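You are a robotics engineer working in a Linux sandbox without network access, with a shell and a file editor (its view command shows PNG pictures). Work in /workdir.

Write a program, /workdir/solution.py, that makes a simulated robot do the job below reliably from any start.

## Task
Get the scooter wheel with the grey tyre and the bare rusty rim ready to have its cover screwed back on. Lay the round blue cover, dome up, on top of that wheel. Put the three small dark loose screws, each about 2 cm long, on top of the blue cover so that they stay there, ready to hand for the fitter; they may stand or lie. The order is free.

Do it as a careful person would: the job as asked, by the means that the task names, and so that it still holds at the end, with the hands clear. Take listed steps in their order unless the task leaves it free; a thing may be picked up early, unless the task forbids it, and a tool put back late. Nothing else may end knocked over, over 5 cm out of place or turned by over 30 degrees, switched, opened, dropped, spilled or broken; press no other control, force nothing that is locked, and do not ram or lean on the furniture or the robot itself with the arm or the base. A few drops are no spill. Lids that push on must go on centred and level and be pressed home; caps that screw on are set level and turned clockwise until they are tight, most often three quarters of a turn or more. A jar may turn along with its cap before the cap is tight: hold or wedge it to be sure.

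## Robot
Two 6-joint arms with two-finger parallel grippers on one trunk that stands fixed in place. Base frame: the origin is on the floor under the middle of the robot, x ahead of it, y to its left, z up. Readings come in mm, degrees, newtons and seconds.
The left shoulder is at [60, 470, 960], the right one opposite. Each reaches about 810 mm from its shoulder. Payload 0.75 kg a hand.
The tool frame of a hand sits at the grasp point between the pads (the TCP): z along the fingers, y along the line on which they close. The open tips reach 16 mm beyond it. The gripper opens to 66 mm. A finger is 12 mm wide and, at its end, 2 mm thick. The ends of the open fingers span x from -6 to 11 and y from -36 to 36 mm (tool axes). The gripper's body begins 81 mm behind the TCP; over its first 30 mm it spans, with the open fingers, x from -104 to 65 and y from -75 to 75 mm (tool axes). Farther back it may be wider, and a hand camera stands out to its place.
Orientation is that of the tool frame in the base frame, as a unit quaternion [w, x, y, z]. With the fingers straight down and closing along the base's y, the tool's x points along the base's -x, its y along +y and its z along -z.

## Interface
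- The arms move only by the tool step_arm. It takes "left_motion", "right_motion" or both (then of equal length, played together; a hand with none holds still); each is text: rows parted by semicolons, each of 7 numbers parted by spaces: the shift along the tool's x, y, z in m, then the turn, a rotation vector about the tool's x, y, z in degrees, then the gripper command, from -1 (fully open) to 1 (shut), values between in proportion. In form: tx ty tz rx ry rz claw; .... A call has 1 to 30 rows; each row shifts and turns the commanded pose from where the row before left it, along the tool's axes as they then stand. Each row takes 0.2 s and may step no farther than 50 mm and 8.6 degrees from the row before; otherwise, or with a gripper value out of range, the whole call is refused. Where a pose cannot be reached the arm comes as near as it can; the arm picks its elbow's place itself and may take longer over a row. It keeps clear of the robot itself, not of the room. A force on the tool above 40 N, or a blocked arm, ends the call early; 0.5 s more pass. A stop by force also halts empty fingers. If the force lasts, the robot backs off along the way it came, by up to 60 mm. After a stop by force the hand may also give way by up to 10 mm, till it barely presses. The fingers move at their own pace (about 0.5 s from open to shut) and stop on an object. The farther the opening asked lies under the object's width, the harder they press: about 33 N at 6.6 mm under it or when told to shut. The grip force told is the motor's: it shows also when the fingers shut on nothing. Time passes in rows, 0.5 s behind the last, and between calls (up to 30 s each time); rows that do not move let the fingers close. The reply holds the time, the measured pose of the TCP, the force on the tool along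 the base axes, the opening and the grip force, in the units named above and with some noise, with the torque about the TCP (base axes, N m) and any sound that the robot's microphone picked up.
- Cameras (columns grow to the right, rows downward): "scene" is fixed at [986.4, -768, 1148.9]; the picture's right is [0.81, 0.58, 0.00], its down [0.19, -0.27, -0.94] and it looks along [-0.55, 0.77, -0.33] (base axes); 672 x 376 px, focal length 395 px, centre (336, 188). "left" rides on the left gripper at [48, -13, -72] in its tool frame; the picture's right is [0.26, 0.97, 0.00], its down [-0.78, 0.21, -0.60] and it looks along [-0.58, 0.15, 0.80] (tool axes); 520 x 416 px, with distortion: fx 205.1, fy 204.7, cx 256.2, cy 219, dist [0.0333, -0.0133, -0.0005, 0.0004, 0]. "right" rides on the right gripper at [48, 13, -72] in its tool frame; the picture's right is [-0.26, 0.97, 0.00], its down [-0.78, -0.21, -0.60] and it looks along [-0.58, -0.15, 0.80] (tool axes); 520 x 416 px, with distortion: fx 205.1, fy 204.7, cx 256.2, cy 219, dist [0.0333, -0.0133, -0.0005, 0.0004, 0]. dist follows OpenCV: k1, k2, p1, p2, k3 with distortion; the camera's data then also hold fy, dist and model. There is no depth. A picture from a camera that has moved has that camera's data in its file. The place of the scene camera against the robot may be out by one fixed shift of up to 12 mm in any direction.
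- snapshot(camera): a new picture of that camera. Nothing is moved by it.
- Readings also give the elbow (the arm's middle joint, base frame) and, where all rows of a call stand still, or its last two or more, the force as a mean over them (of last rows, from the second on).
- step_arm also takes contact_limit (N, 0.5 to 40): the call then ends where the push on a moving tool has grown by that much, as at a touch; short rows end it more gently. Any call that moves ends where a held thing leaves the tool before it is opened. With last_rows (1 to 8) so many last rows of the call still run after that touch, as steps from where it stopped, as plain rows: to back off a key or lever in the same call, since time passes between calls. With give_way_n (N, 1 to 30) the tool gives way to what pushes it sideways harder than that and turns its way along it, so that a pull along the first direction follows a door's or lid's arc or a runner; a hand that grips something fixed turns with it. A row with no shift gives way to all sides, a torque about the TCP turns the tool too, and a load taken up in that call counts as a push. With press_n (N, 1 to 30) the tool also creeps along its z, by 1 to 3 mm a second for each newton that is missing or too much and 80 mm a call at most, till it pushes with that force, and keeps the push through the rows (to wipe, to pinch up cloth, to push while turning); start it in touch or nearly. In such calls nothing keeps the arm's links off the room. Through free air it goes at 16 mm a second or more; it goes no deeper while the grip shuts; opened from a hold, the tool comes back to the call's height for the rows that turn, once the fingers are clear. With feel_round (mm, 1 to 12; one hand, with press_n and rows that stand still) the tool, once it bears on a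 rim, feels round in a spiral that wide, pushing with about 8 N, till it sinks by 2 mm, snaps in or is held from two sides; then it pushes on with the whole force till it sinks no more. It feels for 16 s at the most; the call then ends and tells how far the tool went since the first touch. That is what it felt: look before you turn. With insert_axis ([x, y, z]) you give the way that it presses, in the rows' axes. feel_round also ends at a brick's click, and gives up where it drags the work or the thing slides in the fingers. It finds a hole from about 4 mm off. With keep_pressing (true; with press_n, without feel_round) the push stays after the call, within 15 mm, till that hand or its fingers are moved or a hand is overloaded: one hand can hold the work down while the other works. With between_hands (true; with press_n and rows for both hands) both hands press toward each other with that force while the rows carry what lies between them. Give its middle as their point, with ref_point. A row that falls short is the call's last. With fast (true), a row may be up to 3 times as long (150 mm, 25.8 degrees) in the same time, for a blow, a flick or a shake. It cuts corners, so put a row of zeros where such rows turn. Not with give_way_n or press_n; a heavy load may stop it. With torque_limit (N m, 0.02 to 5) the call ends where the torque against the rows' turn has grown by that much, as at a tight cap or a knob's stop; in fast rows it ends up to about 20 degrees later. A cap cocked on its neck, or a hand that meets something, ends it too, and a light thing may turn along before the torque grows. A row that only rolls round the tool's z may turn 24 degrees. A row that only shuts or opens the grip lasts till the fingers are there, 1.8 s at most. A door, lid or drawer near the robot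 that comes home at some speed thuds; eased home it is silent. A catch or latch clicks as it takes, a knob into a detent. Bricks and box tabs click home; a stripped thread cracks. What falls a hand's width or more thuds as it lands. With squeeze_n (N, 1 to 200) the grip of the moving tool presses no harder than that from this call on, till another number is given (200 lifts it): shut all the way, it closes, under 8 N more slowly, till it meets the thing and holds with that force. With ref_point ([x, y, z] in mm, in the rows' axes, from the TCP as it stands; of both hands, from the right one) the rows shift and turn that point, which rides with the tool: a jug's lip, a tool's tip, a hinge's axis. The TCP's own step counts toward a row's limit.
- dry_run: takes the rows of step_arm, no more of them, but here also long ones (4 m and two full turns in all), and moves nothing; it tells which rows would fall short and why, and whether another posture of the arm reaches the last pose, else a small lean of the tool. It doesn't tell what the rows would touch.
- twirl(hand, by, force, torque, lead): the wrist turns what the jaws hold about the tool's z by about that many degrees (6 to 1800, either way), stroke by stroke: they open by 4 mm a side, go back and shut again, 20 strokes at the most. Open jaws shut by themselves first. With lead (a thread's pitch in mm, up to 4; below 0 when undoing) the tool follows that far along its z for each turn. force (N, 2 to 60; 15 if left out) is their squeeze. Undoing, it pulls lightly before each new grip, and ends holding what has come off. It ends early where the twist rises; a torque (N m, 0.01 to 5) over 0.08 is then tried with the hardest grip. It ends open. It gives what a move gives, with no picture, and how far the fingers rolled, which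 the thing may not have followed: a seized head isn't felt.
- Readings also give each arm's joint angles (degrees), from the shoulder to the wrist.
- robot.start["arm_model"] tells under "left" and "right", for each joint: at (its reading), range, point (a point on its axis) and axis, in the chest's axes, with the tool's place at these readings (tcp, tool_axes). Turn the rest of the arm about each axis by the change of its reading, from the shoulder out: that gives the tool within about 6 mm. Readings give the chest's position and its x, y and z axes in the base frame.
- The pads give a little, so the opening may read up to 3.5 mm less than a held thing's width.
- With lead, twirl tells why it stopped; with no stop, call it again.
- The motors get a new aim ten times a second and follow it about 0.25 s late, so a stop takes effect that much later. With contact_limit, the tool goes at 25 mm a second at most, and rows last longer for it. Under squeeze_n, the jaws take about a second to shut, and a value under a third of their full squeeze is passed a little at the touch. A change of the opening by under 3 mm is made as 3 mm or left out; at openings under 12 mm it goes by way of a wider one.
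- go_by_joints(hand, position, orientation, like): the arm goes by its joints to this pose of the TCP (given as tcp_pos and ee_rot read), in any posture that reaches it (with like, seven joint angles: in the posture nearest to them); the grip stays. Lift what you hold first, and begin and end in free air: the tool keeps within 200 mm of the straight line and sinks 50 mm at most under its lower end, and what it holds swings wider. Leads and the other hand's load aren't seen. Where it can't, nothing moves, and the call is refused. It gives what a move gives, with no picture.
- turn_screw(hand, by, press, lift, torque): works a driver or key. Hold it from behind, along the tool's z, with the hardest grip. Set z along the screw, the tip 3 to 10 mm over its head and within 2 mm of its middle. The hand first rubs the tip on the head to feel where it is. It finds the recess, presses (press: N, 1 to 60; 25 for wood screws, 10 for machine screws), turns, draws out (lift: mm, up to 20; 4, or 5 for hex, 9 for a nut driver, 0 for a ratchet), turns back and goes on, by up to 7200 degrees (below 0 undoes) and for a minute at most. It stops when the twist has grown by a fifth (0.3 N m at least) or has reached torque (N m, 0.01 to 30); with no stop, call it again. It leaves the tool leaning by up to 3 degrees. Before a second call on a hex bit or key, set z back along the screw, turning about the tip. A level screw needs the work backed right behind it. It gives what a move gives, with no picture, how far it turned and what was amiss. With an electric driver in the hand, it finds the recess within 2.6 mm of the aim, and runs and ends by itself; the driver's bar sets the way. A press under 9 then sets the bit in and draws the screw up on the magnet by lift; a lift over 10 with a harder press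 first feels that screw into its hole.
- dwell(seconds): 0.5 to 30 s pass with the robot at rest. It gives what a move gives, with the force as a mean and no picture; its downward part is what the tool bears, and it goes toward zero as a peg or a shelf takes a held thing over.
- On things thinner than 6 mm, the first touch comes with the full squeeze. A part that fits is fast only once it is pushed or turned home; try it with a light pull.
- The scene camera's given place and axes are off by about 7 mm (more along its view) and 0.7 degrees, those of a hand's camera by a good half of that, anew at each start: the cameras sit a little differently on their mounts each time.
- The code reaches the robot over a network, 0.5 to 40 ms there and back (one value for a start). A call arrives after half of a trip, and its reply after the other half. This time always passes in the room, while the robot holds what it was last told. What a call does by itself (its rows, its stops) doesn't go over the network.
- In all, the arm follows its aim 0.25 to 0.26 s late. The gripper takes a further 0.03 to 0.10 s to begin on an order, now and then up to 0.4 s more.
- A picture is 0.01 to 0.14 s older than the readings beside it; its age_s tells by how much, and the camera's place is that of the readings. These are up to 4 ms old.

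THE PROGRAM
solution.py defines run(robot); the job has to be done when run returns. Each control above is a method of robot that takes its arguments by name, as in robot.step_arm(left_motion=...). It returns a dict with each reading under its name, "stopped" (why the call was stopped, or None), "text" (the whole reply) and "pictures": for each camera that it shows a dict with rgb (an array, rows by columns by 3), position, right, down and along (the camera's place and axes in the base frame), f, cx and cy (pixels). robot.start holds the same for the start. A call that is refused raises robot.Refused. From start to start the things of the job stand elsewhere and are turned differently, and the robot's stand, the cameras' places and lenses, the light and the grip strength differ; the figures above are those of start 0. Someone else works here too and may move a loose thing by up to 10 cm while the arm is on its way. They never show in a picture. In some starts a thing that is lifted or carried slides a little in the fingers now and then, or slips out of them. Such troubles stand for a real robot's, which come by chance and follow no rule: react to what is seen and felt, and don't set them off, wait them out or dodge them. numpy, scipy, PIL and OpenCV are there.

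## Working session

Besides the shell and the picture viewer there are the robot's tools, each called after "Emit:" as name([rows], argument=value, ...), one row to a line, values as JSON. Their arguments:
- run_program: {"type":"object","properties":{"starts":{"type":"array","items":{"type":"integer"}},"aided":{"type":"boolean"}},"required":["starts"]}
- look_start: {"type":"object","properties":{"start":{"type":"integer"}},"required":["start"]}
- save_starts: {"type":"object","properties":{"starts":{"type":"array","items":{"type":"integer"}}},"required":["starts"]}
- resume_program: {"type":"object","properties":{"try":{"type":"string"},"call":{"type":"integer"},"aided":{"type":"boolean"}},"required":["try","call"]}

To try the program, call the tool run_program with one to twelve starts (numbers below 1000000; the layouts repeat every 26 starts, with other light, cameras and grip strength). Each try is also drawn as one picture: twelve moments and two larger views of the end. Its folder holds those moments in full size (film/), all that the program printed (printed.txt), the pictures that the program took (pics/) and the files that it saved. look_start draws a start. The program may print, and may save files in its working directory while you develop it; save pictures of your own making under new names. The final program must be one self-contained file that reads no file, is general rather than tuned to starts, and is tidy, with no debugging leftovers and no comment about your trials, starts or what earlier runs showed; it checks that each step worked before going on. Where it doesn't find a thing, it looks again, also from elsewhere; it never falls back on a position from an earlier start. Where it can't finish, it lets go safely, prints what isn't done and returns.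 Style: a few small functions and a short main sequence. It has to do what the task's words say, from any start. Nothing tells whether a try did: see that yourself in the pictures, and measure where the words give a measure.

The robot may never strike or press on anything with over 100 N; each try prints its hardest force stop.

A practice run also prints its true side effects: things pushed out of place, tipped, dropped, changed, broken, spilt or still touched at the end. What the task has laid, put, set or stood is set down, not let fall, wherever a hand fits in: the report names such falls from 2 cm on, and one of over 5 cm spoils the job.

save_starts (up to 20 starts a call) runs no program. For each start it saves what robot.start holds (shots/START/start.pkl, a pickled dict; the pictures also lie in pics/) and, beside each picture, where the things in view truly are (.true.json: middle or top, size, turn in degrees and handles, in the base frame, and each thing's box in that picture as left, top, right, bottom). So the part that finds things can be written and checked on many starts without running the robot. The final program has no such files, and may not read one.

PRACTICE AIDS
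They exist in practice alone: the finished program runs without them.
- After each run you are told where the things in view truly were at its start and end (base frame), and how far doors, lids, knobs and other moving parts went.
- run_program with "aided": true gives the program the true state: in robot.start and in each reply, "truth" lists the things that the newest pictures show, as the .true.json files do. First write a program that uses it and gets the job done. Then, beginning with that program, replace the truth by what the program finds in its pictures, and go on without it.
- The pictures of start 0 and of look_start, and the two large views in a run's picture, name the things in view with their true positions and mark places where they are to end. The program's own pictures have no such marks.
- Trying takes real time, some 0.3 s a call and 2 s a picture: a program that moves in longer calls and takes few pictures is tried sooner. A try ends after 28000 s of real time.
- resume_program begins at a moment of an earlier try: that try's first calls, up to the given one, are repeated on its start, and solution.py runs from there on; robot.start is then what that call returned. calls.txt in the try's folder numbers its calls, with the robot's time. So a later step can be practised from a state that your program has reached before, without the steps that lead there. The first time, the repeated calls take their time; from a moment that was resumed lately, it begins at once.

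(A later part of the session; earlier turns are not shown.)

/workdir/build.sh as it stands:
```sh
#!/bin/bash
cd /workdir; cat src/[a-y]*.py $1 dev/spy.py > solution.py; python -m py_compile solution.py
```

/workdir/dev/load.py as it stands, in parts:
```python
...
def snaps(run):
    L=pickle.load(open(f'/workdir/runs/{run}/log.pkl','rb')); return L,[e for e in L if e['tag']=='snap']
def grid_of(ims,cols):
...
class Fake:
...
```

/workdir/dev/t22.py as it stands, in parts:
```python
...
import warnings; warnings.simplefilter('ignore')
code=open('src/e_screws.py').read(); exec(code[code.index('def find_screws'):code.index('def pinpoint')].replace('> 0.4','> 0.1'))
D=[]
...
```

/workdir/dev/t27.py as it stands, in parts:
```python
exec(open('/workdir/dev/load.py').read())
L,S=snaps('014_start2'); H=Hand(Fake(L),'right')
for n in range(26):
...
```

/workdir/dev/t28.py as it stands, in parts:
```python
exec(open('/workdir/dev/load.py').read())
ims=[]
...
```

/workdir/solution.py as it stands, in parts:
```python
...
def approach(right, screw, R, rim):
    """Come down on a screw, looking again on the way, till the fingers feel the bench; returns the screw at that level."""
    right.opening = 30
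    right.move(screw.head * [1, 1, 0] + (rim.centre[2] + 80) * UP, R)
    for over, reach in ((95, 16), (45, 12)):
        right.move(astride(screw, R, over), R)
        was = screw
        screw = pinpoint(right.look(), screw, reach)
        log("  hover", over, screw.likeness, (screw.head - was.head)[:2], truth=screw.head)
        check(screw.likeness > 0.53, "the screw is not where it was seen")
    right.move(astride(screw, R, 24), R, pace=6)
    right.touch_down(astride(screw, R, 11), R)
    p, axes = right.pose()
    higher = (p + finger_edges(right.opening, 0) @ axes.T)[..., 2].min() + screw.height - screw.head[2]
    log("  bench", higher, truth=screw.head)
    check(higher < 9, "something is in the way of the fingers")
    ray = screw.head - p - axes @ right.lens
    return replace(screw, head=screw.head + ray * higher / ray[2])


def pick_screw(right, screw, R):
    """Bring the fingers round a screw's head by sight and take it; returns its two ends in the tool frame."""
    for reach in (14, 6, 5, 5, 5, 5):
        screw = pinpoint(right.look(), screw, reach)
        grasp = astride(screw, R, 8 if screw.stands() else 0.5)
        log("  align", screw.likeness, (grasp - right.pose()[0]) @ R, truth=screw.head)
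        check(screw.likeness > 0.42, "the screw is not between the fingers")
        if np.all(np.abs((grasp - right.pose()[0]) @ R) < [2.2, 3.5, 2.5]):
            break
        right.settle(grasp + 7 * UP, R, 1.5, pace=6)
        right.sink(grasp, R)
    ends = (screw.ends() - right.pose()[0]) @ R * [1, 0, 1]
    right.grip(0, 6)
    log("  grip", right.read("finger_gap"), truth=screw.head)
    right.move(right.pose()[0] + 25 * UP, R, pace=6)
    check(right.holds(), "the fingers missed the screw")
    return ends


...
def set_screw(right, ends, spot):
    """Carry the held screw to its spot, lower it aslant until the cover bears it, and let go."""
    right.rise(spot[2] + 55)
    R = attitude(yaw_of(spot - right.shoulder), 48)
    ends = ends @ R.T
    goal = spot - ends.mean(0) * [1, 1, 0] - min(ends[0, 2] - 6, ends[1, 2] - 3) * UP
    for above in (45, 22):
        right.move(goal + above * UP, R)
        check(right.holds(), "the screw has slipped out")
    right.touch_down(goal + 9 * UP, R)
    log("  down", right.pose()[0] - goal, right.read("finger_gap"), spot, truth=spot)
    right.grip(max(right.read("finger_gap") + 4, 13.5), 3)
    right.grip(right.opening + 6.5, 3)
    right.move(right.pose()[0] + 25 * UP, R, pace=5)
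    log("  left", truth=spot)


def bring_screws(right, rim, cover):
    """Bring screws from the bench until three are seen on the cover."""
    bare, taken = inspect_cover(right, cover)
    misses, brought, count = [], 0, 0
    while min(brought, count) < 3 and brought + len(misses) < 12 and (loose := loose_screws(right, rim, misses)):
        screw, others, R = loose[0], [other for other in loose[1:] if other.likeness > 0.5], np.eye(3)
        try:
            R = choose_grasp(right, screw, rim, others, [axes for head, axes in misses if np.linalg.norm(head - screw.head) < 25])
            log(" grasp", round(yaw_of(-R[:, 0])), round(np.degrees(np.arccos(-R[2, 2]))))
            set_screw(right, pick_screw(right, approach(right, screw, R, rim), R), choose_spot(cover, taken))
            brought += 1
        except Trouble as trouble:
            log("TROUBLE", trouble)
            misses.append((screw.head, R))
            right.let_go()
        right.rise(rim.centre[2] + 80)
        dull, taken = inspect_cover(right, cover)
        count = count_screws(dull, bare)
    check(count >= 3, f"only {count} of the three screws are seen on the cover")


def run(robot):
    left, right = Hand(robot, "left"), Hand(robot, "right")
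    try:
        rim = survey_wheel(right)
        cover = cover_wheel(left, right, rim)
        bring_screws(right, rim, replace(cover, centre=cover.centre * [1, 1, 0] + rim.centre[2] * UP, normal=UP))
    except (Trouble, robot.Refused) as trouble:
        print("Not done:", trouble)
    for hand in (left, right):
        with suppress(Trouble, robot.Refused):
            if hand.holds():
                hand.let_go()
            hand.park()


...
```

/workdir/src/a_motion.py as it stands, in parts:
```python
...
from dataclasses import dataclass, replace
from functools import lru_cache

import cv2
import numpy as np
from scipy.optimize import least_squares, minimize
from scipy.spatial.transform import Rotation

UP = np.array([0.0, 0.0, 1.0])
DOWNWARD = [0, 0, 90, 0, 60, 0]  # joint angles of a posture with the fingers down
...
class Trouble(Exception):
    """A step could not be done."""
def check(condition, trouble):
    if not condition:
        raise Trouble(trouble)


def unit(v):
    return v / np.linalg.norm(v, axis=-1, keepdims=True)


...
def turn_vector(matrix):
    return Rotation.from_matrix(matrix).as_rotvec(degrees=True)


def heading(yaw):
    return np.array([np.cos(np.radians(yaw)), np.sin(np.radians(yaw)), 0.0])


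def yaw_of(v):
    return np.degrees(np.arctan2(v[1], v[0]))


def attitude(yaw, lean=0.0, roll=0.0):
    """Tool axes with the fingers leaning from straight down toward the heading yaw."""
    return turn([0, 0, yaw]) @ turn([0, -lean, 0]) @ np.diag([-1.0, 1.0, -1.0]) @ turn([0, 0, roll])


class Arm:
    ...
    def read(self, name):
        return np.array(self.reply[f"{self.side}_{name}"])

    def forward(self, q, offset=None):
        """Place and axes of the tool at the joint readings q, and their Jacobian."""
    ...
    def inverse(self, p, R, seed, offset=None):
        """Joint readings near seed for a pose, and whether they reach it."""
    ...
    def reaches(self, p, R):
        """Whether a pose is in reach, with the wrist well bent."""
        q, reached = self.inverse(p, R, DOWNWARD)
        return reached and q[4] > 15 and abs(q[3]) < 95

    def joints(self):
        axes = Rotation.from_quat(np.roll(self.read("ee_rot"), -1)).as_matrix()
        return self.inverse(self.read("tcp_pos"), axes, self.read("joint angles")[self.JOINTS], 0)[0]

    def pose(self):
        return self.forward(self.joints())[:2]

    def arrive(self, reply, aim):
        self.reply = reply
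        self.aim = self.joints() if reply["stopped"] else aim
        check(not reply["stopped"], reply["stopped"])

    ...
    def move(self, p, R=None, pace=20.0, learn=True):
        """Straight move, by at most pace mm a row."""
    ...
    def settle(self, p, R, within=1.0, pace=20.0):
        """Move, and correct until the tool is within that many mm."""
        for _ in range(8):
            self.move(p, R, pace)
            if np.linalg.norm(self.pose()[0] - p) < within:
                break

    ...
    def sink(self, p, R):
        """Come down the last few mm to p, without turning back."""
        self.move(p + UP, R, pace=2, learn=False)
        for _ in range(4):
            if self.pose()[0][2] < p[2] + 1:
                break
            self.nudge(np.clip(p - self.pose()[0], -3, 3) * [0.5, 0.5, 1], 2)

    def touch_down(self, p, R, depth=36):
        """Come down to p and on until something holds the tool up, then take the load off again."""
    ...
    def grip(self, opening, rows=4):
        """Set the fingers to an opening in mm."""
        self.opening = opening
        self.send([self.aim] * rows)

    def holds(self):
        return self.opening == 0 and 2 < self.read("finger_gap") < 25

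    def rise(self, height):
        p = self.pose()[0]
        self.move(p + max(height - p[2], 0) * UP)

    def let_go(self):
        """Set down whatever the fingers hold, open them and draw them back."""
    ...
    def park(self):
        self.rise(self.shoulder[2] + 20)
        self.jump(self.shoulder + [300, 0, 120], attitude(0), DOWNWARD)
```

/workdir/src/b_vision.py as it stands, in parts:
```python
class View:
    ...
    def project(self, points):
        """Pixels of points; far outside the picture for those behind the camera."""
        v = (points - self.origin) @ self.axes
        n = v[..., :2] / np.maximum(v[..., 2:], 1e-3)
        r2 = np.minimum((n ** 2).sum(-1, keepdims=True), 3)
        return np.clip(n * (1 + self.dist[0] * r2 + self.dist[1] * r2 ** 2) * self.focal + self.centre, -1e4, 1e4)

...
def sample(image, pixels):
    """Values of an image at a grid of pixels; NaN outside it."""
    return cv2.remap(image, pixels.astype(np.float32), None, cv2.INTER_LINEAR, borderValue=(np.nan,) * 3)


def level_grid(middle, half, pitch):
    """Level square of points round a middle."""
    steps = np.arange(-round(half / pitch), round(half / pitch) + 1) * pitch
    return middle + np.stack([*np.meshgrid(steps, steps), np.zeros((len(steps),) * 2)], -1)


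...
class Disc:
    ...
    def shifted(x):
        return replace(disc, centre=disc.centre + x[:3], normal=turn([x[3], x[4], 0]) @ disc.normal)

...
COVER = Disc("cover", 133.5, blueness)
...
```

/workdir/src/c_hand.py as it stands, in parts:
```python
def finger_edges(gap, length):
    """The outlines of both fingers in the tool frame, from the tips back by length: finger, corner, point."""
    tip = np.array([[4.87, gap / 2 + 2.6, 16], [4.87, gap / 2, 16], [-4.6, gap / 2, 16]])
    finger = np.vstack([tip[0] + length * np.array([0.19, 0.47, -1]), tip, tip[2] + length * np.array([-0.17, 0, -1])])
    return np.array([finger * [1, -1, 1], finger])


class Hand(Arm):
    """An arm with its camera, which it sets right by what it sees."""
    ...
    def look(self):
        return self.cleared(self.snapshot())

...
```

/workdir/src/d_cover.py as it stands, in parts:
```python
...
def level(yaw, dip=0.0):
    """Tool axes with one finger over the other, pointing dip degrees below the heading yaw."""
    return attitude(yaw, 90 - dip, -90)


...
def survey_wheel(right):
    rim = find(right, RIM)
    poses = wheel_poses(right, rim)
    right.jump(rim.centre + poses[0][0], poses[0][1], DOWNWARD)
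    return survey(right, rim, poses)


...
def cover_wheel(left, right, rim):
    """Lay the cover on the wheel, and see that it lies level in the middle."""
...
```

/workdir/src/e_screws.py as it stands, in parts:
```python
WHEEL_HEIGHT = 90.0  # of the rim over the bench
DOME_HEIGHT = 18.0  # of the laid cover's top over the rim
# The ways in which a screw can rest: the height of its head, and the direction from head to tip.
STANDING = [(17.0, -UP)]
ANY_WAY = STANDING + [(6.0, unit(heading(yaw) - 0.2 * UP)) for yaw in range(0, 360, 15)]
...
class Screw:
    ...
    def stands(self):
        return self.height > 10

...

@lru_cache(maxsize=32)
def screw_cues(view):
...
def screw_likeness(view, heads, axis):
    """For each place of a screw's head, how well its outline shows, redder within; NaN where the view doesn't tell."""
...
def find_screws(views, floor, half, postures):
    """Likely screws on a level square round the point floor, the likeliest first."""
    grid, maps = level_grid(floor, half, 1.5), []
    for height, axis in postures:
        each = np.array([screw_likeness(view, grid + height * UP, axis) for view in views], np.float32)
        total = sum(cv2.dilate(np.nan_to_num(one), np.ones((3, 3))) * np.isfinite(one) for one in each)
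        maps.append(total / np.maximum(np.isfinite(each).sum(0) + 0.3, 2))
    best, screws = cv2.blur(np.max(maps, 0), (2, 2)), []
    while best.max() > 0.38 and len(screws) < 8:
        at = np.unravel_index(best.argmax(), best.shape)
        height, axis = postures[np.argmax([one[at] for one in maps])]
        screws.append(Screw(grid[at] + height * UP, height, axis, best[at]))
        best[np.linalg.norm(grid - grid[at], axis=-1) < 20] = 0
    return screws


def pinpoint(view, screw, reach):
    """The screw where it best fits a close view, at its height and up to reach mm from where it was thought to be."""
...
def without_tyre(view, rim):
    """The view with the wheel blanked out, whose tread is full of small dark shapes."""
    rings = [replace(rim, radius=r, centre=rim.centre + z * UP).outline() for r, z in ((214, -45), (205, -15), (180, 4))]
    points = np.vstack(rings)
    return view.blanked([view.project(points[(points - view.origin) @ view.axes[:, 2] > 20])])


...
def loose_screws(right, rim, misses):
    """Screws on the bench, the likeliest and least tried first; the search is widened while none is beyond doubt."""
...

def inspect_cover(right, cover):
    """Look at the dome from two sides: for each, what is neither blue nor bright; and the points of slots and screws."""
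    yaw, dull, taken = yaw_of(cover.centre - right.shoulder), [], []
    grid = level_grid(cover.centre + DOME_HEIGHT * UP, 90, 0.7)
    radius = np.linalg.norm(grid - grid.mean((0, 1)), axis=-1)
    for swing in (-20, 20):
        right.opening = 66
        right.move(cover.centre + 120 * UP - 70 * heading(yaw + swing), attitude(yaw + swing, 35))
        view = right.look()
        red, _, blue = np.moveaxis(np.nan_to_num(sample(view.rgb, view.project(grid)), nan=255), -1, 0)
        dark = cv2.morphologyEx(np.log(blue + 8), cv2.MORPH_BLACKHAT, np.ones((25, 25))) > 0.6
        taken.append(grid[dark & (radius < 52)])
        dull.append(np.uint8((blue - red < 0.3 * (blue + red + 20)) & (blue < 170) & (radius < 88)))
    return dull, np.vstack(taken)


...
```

View /workdir/dev/z.png

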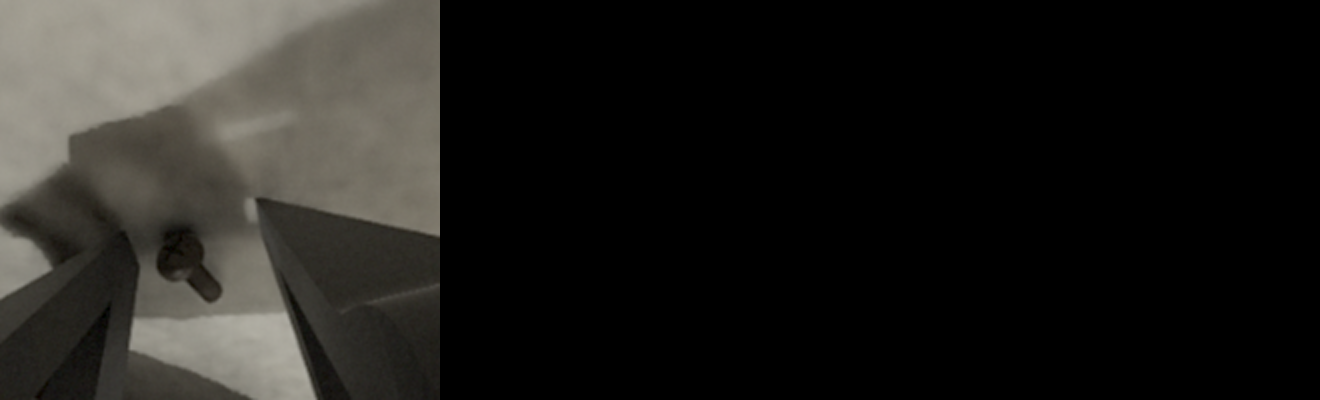

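```bash
cd /workdir; rm -rf runs/00* runs/01[0-3]*/pics; cp -r src src_old2; python - <<'E'
s=open('src/e_screws.py').read()
s=s.replace("@lru_cache(maxsize=32)","@lru_cache(maxsize=1)")
old=s[s.index("    grid, maps = level_grid(floor, half, 1.5), []"):s.index("    while best.max() > 0.38")]
new='''    grid = level_grid(floor, half, 1.5)
    total, seen = np.zeros((2, len(postures), *grid.shape[:2]), np.float32)
    for view, (k, (height, axis)) in product(views, enumerate(postures)):
        likeness = screw_likeness(view, grid + height * UP, axis)
        total[k] += cv2.dilate(np.nan_to_num(likeness), np.ones((3, 3))) * np.isfinite(likeness)
        seen[k] += np.isfinite(likeness)
    maps = total / np.maximum(seen + 0.3, 2)
    best, screws = cv2.blur(maps.max(0), (2, 2)), []
'''
s=s.replace(old,new).replace("postures[np.argmax([one[at] for one in maps])]","postures[maps[:, at[0], at[1]].argmax()]")
old=s[s.index("def inspect_cover"):]
new='''def on_cover(cover, points):
    """The points of the laid cover's surface over or under these."""
    radius = np.linalg.norm((points - cover.centre)[..., :2], axis=-1)
    return points * [1, 1, 0] + (cover.centre[2] + np.interp(radius, *PROFILE))[..., None] * UP


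def inspect_cover(right, cover):
    """Look at the cover from two sides: for each, what is neither blue nor bright; and the points of slots and screws."""
    yaw, dull, taken = yaw_of(cover.centre - right.shoulder), [], []
    grid = on_cover(cover, level_grid(cover.centre, 126, 0.7))
    radius = np.linalg.norm((grid - cover.centre)[..., :2], axis=-1)
    for swing in (-20, 20):
        right.opening = 66
        right.move(cover.centre + 130 * UP - 105 * heading(yaw + swing), attitude(yaw + swing, 25))
        view = right.look()
        red, _, blue = np.moveaxis(np.nan_to_num(sample(view.rgb, view.project(grid)), nan=255), -1, 0)
        dark = cv2.morphologyEx(np.log(blue + 8), cv2.MORPH_BLACKHAT, np.ones((25, 25))) > 0.6
        taken.append(grid[dark & (radius < 58)])
        dull.append(np.uint8((blue - red < 0.3 * (blue + red + 20)) & (blue < 170) & (radius < 122)))
    return dull, np.vstack(taken)


def count_screws(dull, bare):
    """How many screws make up the dull patches that the cover didn't have when it was bare."""
    counts = []
    for now, before in zip(dull, bare):
        new = cv2.morphologyEx(now & ~cv2.dilate(before, np.ones((9, 9))), cv2.MORPH_OPEN, np.ones((4, 4)))
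        areas = np.bincount(cv2.connectedComponents(cv2.dilate(new, np.ones((5, 5))))[1][new > 0])
        counts.append(int(np.ceil(areas[areas > 60] / 310).sum()))
        log("on cover", areas[1:])
    return max(counts)
'''
s=s.replace(old,new)
s=s.replace("DOME_HEIGHT = 18.0  # of the laid cover's top over the rim\n","PROFILE = [0, 45, 75, 80, 133], [18, 15, 11, 7, 0]  # of the laid cover: radii, and its heights there over the rim\n")
open('src/e_screws.py','w').write(s)
s=open('src/a_motion.py').read()
s=s.replace("from functools import lru_cache\n","from functools import lru_cache\nfrom itertools import product\n")
open('src/a_motion.py','w').write(s)
E
cat > src/f_fetch.py <<'E'


# Points on the half-open fingers, and on the gripper's body and camera, in the tool frame.
FINGERS = np.array([[x * (5 + 0.19 * back), y * (17 + 0.47 * back), 16 - back]
                    for back, x, y in product(range(0, 98, 6), (-1, 1), (-1, 1))])
BODY = np.array([*product((-104, -60, -20, 65), range(-75, 76, 25), (-81, -111)), *product([65], (-10, 13, 36), [-58])])


def clearance(p, R, rim, others):
    """Room between the gripper and the tyre, the bench, the robot's own beam and other screws."""
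    points = p + np.vstack([FINGERS, BODY]) @ R.T
    radius, height = np.linalg.norm((points - rim.centre)[:, :2], axis=1), points[:, 2] - rim.centre[2] + WHEEL_HEIGHT
    tyre = np.maximum(radius - np.interp(height, [0, 25], [200, 217]), height - 96)
    screws = [np.linalg.norm(points - end, axis=1).min() - 8 for other in others for end in other.ends()]
    return min(tyre.min(), height[len(FINGERS):].min(), points[:, 0].min() - 215, *screws)


def astride(screw, R, over):
    """Where the TCP is with the screw between the fingers, and their tips that far over the ground."""
    along = (screw.height - over + 4.9 * R[2, 0]) / -R[2, 2]
    return screw.head + (along - 16) * R[:, 2] + (SHIFT + (7 - SHIFT) * abs(screw.axis @ R[:, 1])) * screw.axis * [1, 1, 0]


SHIFT = 2


def first_in_reach(right, options, shifts):
    """The best of some scored poses that is in reach even when it is shifted."""
    for _, p, R in sorted(options, key=lambda option: -option[0]):
        if all(right.reaches(p + shift, R) for shift in shifts):
            return p, R
    raise Trouble("a screw or its place is out of reach")


def choose_grasp(right, screw, rim, others, failed):
    """Tool axes, upright if may be and unlike those that failed, with room round a screw and the fingers square to it."""
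    natural, options = yaw_of(screw.head - right.shoulder), []
    for lean, swing in product(range(0, 53, 4), range(-120, 121, 10)):
        R = attitude(natural + swing, lean)
        room = min(clearance(astride(screw, R, 0), R, rim, others), 14)
        askew = abs(screw.axis @ R[:, 1])
        alike = sum(np.linalg.norm(turn_vector(R.T @ axes)) < 18 for axes in failed)
        cost = abs(swing) / 20 + abs(lean - 6) / 4 + np.interp(askew, [0, 0.7, 1], [0, 16, 8]) + 5 * alike
        options.append((2 * room - cost, screw.head, R))
    ahead = heading(natural)
    return first_in_reach(right, options, (-15 * UP, 25 * ahead, -20 * ahead, 150 * UP + 20 * ahead))[1]


def approach(right, screw, R, rim):
    """Come down on a screw, looking again on the way, till the fingers feel the bench; returns the screw at that level."""
    right.opening = 30
    right.move(screw.head * [1, 1, 0] + (rim.centre[2] + 80) * UP, R)
    for over, reach in ((95, 16), (45, 12)):
        right.move(astride(screw, R, over), R)
        screw = pinpoint(right.look(), screw, reach)
        log("  hover", over, screw.likeness, truth=screw.head)
        check(screw.likeness > 0.53, "the screw is not where it was seen")
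    right.move(astride(screw, R, 24), R, pace=6)
    right.touch_down(astride(screw, R, 11), R)
    p, axes = right.pose()
    higher = (p + finger_edges(right.opening, 0) @ axes.T)[..., 2].min() + screw.height - screw.head[2]
    log("  bench", higher, truth=screw.head)
    check(higher < 9, "something is in the way of the fingers")
    ray = screw.head - p - axes @ right.lens
    return replace(screw, head=screw.head + ray * higher / ray[2])


def close_on(right):
    right.grip(0, 6)


def pick_screw(right, screw, R):
    """Bring the fingers round a screw by sight and take it; returns its two ends in the tool frame."""
    for reach in (14, 6, 5, 5, 5, 5):
        screw = pinpoint(right.look(), screw, reach)
        grasp = astride(screw, R, 8 if screw.stands() else 0.5)
        log("  align", screw.likeness, (grasp - right.pose()[0]) @ R, truth=screw.head)
        check(screw.likeness > 0.42, "the screw is not between the fingers")
        if np.all(np.abs((grasp - right.pose()[0]) @ R) < [2.2, 3.5, 2.5]):
            break
        right.settle(grasp + 7 * UP, R, 1.5, pace=6)
        right.sink(grasp, R)
    ends = (screw.ends() - right.pose()[0]) @ R
    close_on(right)
    log("  grip", right.read("finger_gap"), round(np.degrees(np.arcsin(screw.axis @ R[:, 1]))), truth=screw.head)
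    right.move(right.pose()[0] + 25 * UP, R, pace=6)
    check(right.holds(), "the fingers missed the screw")
    return ends * [1, right.read("finger_gap") > 13, 1]


def choose_place(right, ends, cover, taken):
    """Tool pose that lays the held screw on a clear part of the dome, its tip uphill so that it cannot roll down."""
    natural, options = yaw_of(cover.centre - right.shoulder), []
    for lean, swing in product(range(0, 49, 8), range(-110, 111, 5)):
        R = attitude(natural + swing, lean)
        head, tip = ends @ R.T
        lying = on_cover(cover, cover.centre - [[41], [26]] * unit((tip - head) * [1, 1, 0]))
        room = np.linalg.norm(lying[:, None] - taken, axis=-1).min(initial=18)
        p = lying.mean(0) - (head + tip) / 2 * [1, 1, 0] - min(head[2] - 6, tip[2] - 3) * UP
        options.append((room - abs(head[2] - tip[2] - 5) - abs(swing) / 25, p, R))
    return first_in_reach(right, options, (-5 * UP, 50 * UP))


def set_screw(right, p, R):
    """Carry the held screw to that pose, lower it until the cover bears it, and let go."""
    right.rise(p[2] + 45)
    for above in (45, 22):
        right.move(p + above * UP, R)
        check(right.holds(), "the screw has slipped out")
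    right.touch_down(p + 9 * UP, R)
    log("  down", right.pose()[0] - p, right.read("finger_gap"), p, round(yaw_of(R[:, 2] - R[:, 0])), round(np.degrees(np.arccos(-R[2, 2]))), right.joints()[3:], truth=p)
    right.grip(max(right.read("finger_gap") + 4, 13.5), 3)
    right.grip(right.opening + 6.5, 3)
    right.move(right.pose()[0] + 25 * UP, R, pace=5)
    log("  left", truth=p)


def bring_screws(right, rim, cover):
    """Bring screws from the bench until three are seen on the cover."""
    bare, taken = inspect_cover(right, cover)
    misses, brought, count = [], 0, 0
    while min(brought, count) < 3 and brought + len(misses) < 12 and (loose := loose_screws(right, rim, misses)):
        screw, others, R = loose[0], [other for other in loose[1:] if other.likeness > 0.5], np.eye(3)
        try:
            R = choose_grasp(right, screw, rim, others, [axes for head, axes in misses if np.linalg.norm(head - screw.head) < 25])
            log(" grasp", round(yaw_of(-R[:, 0])), round(np.degrees(np.arccos(-R[2, 2]))), clearance(astride(screw, R, 0), R, rim, others))
            ends = pick_screw(right, approach(right, screw, R, rim), R)
            set_screw(right, *choose_place(right, ends, cover, taken))
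            brought += 1
        except Trouble as trouble:
            log("TROUBLE", trouble)
            misses.append((screw.head, R))
            right.let_go()
        right.rise(rim.centre[2] + 80)
        dull, taken = inspect_cover(right, cover)
        count = count_screws(dull, bare)
    check(count >= 3, f"only {count} of the three screws are seen on the cover")


def run(robot):
    left, right = Hand(robot, "left"), Hand(robot, "right")
    try:
        rim = survey_wheel(right)
        cover = cover_wheel(left, right, rim)
        bring_screws(right, rim, replace(cover, centre=cover.centre * [1, 1, 0] + rim.centre[2] * UP, normal=UP))
    except (Trouble, robot.Refused) as trouble:
        print("Not done:", trouble)
    for hand in (left, right):
        with suppress(Trouble, robot.Refused):
            if hand.holds():
                hand.let_go()
            hand.park()
E
cat > dev/spy.py <<'E'


# ---- practice-only recorder
import pickle, resource
LOG=[]
def keep(e):
    with open('log.pkl','ab') as f: pickle.dump(e,f)
    LOG.append({k:v for k,v in e.items() if k!='pic'})
class Spy:
    def __init__(s,robot): s._r=robot; s.start=robot.start; s.Refused=robot.Refused; s.last=robot.start; keep(dict(tag='start',r=robot.start))
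    def __getattr__(s,name):
        def call(**kw):
            r=getattr(s._r,name)(**kw)
            if name=='snapshot': keep(dict(tag='snap',hand=kw['camera'],r={**s.last,'pictures':None},pic=r['pictures'][kw['camera']],truth=r.get('truth')))
            elif name!='dry_run':
                s.last=r; keep(dict(tag=name,kw=kw,r=r))
                odd=[l[:90] for l in r['text'].split('\n') if 'so far' not in l and l!=r['stopped'] and any(w in l for w in ('reach','sound','stop','slip','left the','heard'))]
                if odd or r['stopped']: log('TROUBLE','!!',r['time'],r['stopped'],odd)
            return r
        return call
def things(r,name): return [np.array(x['centre']) for x in r['truth'] if x['name']==name]
_run=globals().get('run')
def run(robot):
    np.set_printoptions(precision=1,suppress=True,linewidth=200)
    (globals().get('experiment') or _run)(Spy(robot))
    log('MB',resource.getrusage(resource.RUSAGE_SELF).ru_maxrss//1024,'cpu',resource.getrusage(resource.RUSAGE_SELF).ru_utime)
def last_truth(name):
    last=next(e for e in LOG[::-1] if e['tag'] not in ('snap','note'))['r']
    return [t for t in last.get('truth') or [] if t['name']==name]
def log(*a,truth=None):
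    if isinstance(truth,str): T=last_truth(truth)
    elif truth is not None: T=sorted(last_truth('cover screw'),key=lambda t:np.linalg.norm(t['centre']-truth))[:1]
    else: T=[]
    w=[*[round(float(x),2) if isinstance(x,(float,np.floating)) else x for x in a],*[f"| {[int(c) for c in t['centre']]} tilt {t['tilt']} yaw {t['yaw']}" for t in T]]
    with open('log.txt','a') as f: print(f'[{len(LOG)}]',*w,file=f)
    if a[0]=='TROUBLE': print(*w)
def note(what,hand,*a): keep(dict(tag='note',what=what,offset=hand.offset.copy(),lens=hand.lens.copy(),a=[x.centre if isinstance(x,Disc) else x for x in a]))
def true_distance(p):
    T=[]
    for e in LOG[::-1][:40]:
        T+=[t['centre'] for t in e.get('truth') or [] if t['name']=='cover screw']
    return int(min([np.linalg.norm((np.array(c)-p)[:2]) for c in T],default=-1))
E
python - <<'E'
s=open('/workdir/dev/load.py').read()
s=s.replace("""    L=pickle.load(open(f'/workdir/runs/{run}/log.pkl','rb')); return L,[e for e in L if e['tag']=='snap']""","""    L=[]; f=open(f'/workdir/runs/{run}/log.pkl','rb')
    while f.peek(1): L.append(pickle.load(f))
    if isinstance(L[0],list): L=L[0]
    return L,[e for e in L if e['tag']=='snap']""")
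open('/workdir/dev/load.py','w').write(s)
E
cat > dev/t29.py <<'E'
exec(open('/workdir/dev/load.py').read())
L,S=snaps('014_start2'); H=Hand(Fake(L),'right')
for W in ([470,-70],[470,30],[570,-70],[570,30]):
  cover=replace(COVER,centre=np.array([*W,810.]),normal=UP)
  slots=on_cover(cover,cover.centre+np.array([[x,y,0] for x in (4,12,25,33) for y in range(-21,22,3)]))
  for name,gl,ax in (('stand',8,-UP),('stand',30,-UP),('fwd',8,ANY_WAY[1][1]),('back',8,ANY_WAY[13][1]),('side',30,ANY_WAY[7][1]),('side',30,ANY_WAY[19][1])):
    R=attitude(0,gl); s=Screw(np.array([0,0,17. if name=='stand' else 6.]),17. if name=='stand' else 6.,ax,1)
    ends=(s.ends()-astride(s,R,8 if name=='stand' else .5))@R; taken=slots; out=[]
    for k in range(3):
        p,Q=choose_place(H,ends,cover,taken); e=p+ends@Q.T; d=unit((e[1]-e[0])*[1,1,0]); m=e.mean(0)
        room=np.linalg.norm((m+[[-7.5],[7.5]]*d)[:,None,:2]-taken[:,:2],axis=-1).min()
        taken=np.vstack([taken,on_cover(cover,np.array([m+t*d+w*np.cross(UP,d) for t,w in ((-7,6),(-7,-6),(-11,0),(0,3),(0,-3),(10,3),(10,-3))]))])
        out.append((round(yaw_of(Q[:,2]-Q[:,0])),round(np.degrees(np.arccos(-Q[2,2]))),'at',round(yaw_of(-d)),'room',round(room),'q5',round(H.inverse(p,Q,DOWNWARD)[0][4])))
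    print(W,name,gl,*[' '.join(map(str,o))+' |' for o in out])
E
python dev/t29.py
```

```text
[470, -70] stand 8 24 48 at -156 room 28 q5 21 | -26 48 at 154 room 18 q5 73 | 64 48 at -116 room 14 q5 21 |
[470, -70] stand 30 44 32 at -136 room 23 q5 21 | 124 0 at 124 room 19 q5 84 | -6 48 at 174 room 18 q5 52 |
[470, -70] fwd 8 44 0 at -136 room 23 q5 72 | -6 0 at 174 room 18 q5 75 | -56 0 at 124 room 18 q5 84 |
[470, -70] back 8 124 16 at 124 room 19 q5 77 | 44 16 at 44 room 6 q5 59 | 99 16 at 99 room 8 q5 69 |
[470, -70] side 30 -31 40 at -123 room 18 q5 69 | -66 32 at -156 room 11 q5 100 | 44 24 at -45 room 6 q5 38 |
[470, -70] side 30 44 32 at 135 room 22 q5 24 | 94 32 at -175 room 18 q5 47 | 144 32 at -125 room 18 q5 89 |
[470, 30] stand 8 36 48 at -144 room 25 q5 17 | -14 48 at 166 room 18 q5 77 | 71 48 at -109 room 12 q5 22 |
[470, 30] stand 30 51 40 at -129 room 21 q5 17 | 1 48 at -179 room 18 q5 56 | 81 48 at -99 room 9 q5 33 |
[470, 30] fwd 8 51 8 at -129 room 21 q5 74 | 1 16 at -179 room 18 q5 77 | 81 8 at -99 room 9 q5 80 |
[470, 30] back 8 111 48 at 111 room 14 q5 70 | 46 32 at 46 room 6 q5 45 | 91 32 at 91 room 6 q5 62 |
[470, 30] side 30 -24 48 at -118 room 16 q5 82 | 46 32 at -45 room 6 q5 35 | -4 24 at -93 room 7 q5 67 |
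[470, 30] side 30 51 32 at 141 room 24 q5 36 | 101 32 at -169 room 18 q5 57 | 16 32 at 106 room 12 q5 58 |
[570, -70] stand 8 53 48 at -127 room 20 q5 17 | 3 48 at -177 room 18 q5 39 | -27 48 at 153 room 10 q5 77 |
[570, -70] stand 30 38 40 at -142 room 24 q5 17 | -12 48 at 168 room 18 q5 57 | 73 48 at -107 room 12 q5 39 |
[570, -70] fwd 8 38 8 at -142 room 24 q5 75 | -12 16 at 168 room 18 q5 78 | 73 8 at -107 room 12 q5 83 |
[570, -70] back 8 43 32 at 43 room 6 q5 46 | 73 32 at 73 room 5 q5 59 | 43 32 at 43 room 4 q5 46 |
[570, -70] side 30 -32 40 at -124 room 19 q5 75 | -7 32 at -97 room 9 q5 53 | 43 24 at -46 room 6 q5 53 |
[570, -70] side 30 38 32 at 129 room 20 q5 36 | 88 32 at 179 room 18 q5 57 | 8 40 at 100 room 9 q5 44 |
[570, 30] stand 8 34 48 at -146 room 25 q5 18 | 69 48 at -111 room 12 q5 33 | -1 48 at 179 room 12 q5 60 |
[570, 30] stand 30 34 48 at -146 room 25 q5 19 | 69 48 at -111 room 12 q5 34 | -1 48 at 179 room 12 q5 61 |
[570, 30] fwd 8 44 24 at -136 room 23 q5 60 | 9 32 at -171 room 12 q5 64 | 74 32 at -106 room 10 q5 58 |
[570, 30] back 8 44 48 at 44 room 6 q5 33 | 44 48 at 44 room 4 q5 33 | 44 48 at 44 room 4 q5 33 |
[570, 30] side 30 -6 48 at -99 room 9 q5 61 | 49 48 at -44 room 6 q5 22 | 19 40 at -73 room 5 q5 42 |
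[570, 30] side 30 44 40 at 136 room 23 q5 36 | 94 48 at -172 room 19 q5 61 | 69 40 at 161 room 8 q5 42 |
```

```bash
cd /workdir; python - <<'E'
s=open('src/f_fetch.py').read()
old=s[s.index("def choose_place"):s.index("def set_screw")]
new='''def choose_place(right, ends, cover, taken):
    """Tool pose that lays the held screw on a clear part of the dome, its tip uphill so that it cannot roll down."""
    natural, options, taken = yaw_of(cover.centre - right.shoulder), [], KDTree(taken)
    spots = on_cover(cover, level_grid(cover.centre, 45, 3).reshape(-1, 3))
    for lean, swing in product(range(0, 49, 8), range(-100, 101, 10)):
        R = attitude(natural + swing, lean)
        head, tip = ends @ R.T
        ahead = unit((tip - head) * [1, 1, 0])
        room = np.minimum(taken.query(spots - 7 * ahead)[0], taken.query(spots + 8 * ahead)[0] + 4)
        scores = np.minimum(room, 19) - 0.35 * np.linalg.norm((spots + 32 * ahead - cover.centre)[:, :2], axis=1)
        p = spots[scores.argmax()] - (head + tip) / 2 * [1, 1, 0] - min(head[2] - 6, tip[2] - 3) * UP
        options.append((scores.max() - abs(head[2] - tip[2] - 5) - abs(swing) / 25, p, R))
    return first_in_reach(right, options, (-5 * UP, 50 * UP))


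'''
s=s.replace(old,new)
open('src/f_fetch.py','w').write(s)
s=open('src/a_motion.py').read()
s=s.replace("from scipy.optimize import least_squares, minimize\n","from scipy.optimize import least_squares\nfrom scipy.spatial import KDTree\n")
open('src/a_motion.py','w').write(s)
E
sed -i "s/'at',round(yaw_of(-d)),/'at',(m-cover.centre)[:2].round(),'apex',round(np.linalg.norm((m+23*d-cover.centre)[:2])),/; s/,'q5',round(H.inverse(p,Q,DOWNWARD)\[0\]\[4\])//" dev/t29.py; time python dev/t29.py
cat > dev/x_lying.py <<'E'


def experiment(robot):
    global SHIFT, close_on
    right = Hand(robot, "right")
    rim = survey_wheel(right)
    rng = np.random.default_rng(int(abs(robot.start["right_tcp_pos"][0]) * 10))
    loose = loose_screws(right, rim, [])
    loose = sorted([s for s in loose if s.likeness > 0.5], key=lambda s: s.head[1])
    screw, rest = loose[0], loose[1:]
    home = np.array([min(screw.head[0], 520), min(screw.head[1], rim.centre[1] - 350), rim.centre[2] - WHEEL_HEIGHT])
    fast = lambda r: r.grip(0, 6)
    def slow(r):
        rows = []
        for o in (26, 22, 18, 15):
            r.opening = o; p, R, _ = r.forward(r.aim, 0); rows.append(f"0 0 0 0 0 0 {1 - o / 33:.4f}")
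        r.arrive(r.robot.step_arm(right_motion=";".join(rows)), r.aim)
        r.grip(0, 4)
    def soft(r):
        r.opening = 0
        r.arrive(r.robot.step_arm(right_motion=";".join(["0 0 0 0 0 0 1"] * 8), squeeze_n=12), r.aim)
        r.arrive(r.robot.step_arm(right_motion=";".join(["0 0 0 0 0 0 1"] * 2), squeeze_n=200), r.aim)
    for k in range(36):
        natural = yaw_of(screw.head - right.shoulder)
        theta = rng.choice([0, 15, 30, 45, 60, 75, 90]); lean = rng.choice([8, 8, 28]); SHIFT = rng.choice([0, 3]); close_on = [fast, slow, soft][rng.integers(3)]
        if screw.stands(): R = attitude(natural, 8); theta = -1; SHIFT = 0
        else:
            yaws = [(yaw_of(screw.axis) + s * theta + f - natural + 180) % 360 - 180 for s in (1, -1) for f in (0, 180)]
            R = attitude(natural + min(yaws, key=abs), lean)
        try:
            low = approach(right, screw, R, rim)
            try:
                ends = pick_screw(right, low, R); ok = 1
            except Trouble as t:
                ok = 0 if 'missed' in str(t) else -1
            if ok == 1:
                right.move(right.pose()[0] + 50 * UP); ok = int(right.holds())
            log("RESULT", theta, lean, SHIFT, close_on.__name__, ok, right.read("finger_gap"), round(float(screw.axis @ R[:, 0]), 1), truth=right.pose()[0])
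            if ok == 1:
                Q = attitude(yaw_of(home - right.shoulder) + rng.uniform(-60, 60), 44 if screw.stands() else np.degrees(np.arccos(-R[2, 2])))
                p = astride(Screw(home + 6 * UP, 6, -UP, 1), Q, 0)
                right.move(p + 40 * UP, Q); right.touch_down(p + 14 * UP, Q); right.grip(right.read("finger_gap") + 5, 3); right.grip(30, 3)
                right.move(right.pose()[0] + 25 * UP, Q, pace=6)
                centre = home
            else:
                right.let_go(); centre = screw.head
        except Trouble as t:
            log("TROUBLE", t); right.let_go(); centre = screw.head
        views = []; right.opening = 66
        for dx in (-20, 20, 60):
            right.move(centre * [1, 1, 0] + [dx, 0, rim.centre[2] + 20], attitude(10, 5)); views.append(without_tyre(right.look(), rim))
        found = [s for s in find_screws(views, centre * [1, 1, 0] + home[2] * UP, 90, ANY_WAY) if all(np.linalg.norm(s.head - o.head) > 20 for o in rest)]
        if not found or found[0].likeness < 0.5: return log("TROUBLE lost")
        screw = found[0]
E
./build.sh dev/x_lying.py
(while true; do echo $(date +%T) $(free -m | awk '/Mem/{print $3}') $(ps -eo rss,comm | awk '/python/{printf "%d ",$1/1024}'); sleep 20; done > dev/mem.txt 2>&1 &) ; sleep 1
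```

```text
[470, -70] stand 8 24 48 at [-30. -12.] apex 9 room 27 | 64 48 at [-15. -30.] apex 11 room 15 | -26 48 at [-30.  15.] apex 11 room 17 |
[470, -70] stand 30 24 48 at [-30. -12.] apex 9 room 27 | 64 48 at [-15. -30.] apex 11 room 15 | 124 0 at [-18.  27.] apex 9 room 18 |
[470, -70] fwd 8 34 0 at [-27. -18.] apex 9 room 25 | -16 0 at [-30.   9.] apex 8 room 17 | 64 0 at [-15. -36.] apex 16 room 15 |
[470, -70] back 8 124 16 at [-18.  27.] apex 9 room 18 | 54 16 at [ 21.  42.] apex 25 room 16 | 94 16 at [-3. 42.] apex 19 room 14 |
[470, -70] side 30 -26 40 at [-15. -27.] apex 8 room 16 | 34 32 at [ 21. -42.] apex 24 room 16 | -56 48 at [-33. -12.] apex 13 room 16 |
[470, -70] side 30 44 16 at [-21.  24.] apex 9 room 20 | 84 32 at [-33.   3.] apex 10 room 15 | 134 16 at [-24. -21.] apex 9 room 16 |
[470, 30] stand 8 31 48 at [-27. -15.] apex 8 room 25 | 71 48 at [-12. -33.] apex 12 room 14 | -9 48 at [-33.   9.] apex 12 room 16 |
[470, 30] stand 30 51 40 at [-21. -24.] apex 9 room 20 | 1 48 at [-33.   0.] apex 10 room 17 | 81 48 at [ -6. -42.] apex 19 room 16 |
[470, 30] fwd 8 51 8 at [-21. -24.] apex 9 room 20 | 21 8 at [-36.  -6.] apex 15 room 16 | 81 8 at [ -6. -42.] apex 19 room 16 |
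[470, 30] back 8 91 32 at [-9. 36.] apex 16 room 15 | 61 32 at [ 21.  42.] apex 24 room 15 | 101 24 at [-30.  24.] apex 26 room 19 |
[470, 30] side 30 -19 48 at [-15. -30.] apex 11 room 16 | 31 32 at [ 21. -42.] apex 24 room 15 | 1 24 at [  0. -42.] apex 19 room 12 |
[470, 30] side 30 51 24 at [-24.  21.] apex 9 room 22 | 91 48 at [-33.  -3.] apex 10 room 16 | 11 32 at [-9. 39.] apex 17 room 16 |
[570, -70] stand 8 18 48 at [-30.  -9.] apex 8 room 27 | 58 48 at [-18. -30.] apex 12 room 16 | -22 48 at [-30.  15.] apex 11 room 15 |
[570, -70] stand 30 48 40 at [-21. -24.] apex 9 room 20 | 8 48 at [-33.  -3.] apex 10 room 16 | -22 48 at [-24.  18.] apex 10 room 15 |
[570, -70] fwd 8 48 8 at [-21. -24.] apex 9 room 20 | 8 8 at [-33.  -3.] apex 10 room 16 | 78 8 at [ -6. -42.] apex 20 room 16 |
[570, -70] back 8 88 32 at [-9. 36.] apex 16 room 15 | 58 32 at [ 21.  42.] apex 24 room 15 | 48 32 at [ 24.  27.] apex 13 room 6 |
[570, -70] side 30 -32 40 at [-18. -27.] apex 9 room 18 | 28 32 at [ 21. -42.] apex 24 room 15 | -2 48 at [ -3. -42.] apex 19 room 14 |
[570, -70] side 30 38 40 at [-21.  24.] apex 9 room 20 | 88 40 at [-33.   0.] apex 10 room 17 | 8 32 at [-6. 42.] apex 19 room 16 |
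[570, 30] stand 8 34 48 at [-27. -18.] apex 9 room 25 | 64 48 at [-15. -36.] apex 16 room 15 | 4 48 at [-36.   3.] apex 14 room 16 |
[570, 30] stand 30 34 48 at [-27. -18.] apex 9 room 25 | 64 48 at [-15. -36.] apex 16 room 15 | 4 48 at [-36.   3.] apex 14 room 16 |
[570, 30] fwd 8 34 24 at [-27. -18.] apex 9 room 25 | 64 24 at [-15. -36.] apex 16 room 15 | 14 32 at [-36.   3.] apex 16 room 17 |Traceback (most recent call last):
  File "/workdir/dev/t29.py", line 10, in <module>
    p,Q=choose_place(H,ends,cover,taken); e=p+ends@Q.T; d=unit((e[1]-e[0])*[1,1,0]); m=e.mean(0)
        ~~~~~~~~~~~~^^^^^^^^^^^^^^^^^^^^
  File "<string>", line 839, in choose_place
  File "<string>", line 768, in first_in_reach
Trouble: a screw or its place is out of reach

real	0m14.950s
user	0m14.889s
sys	0m0.113s
```

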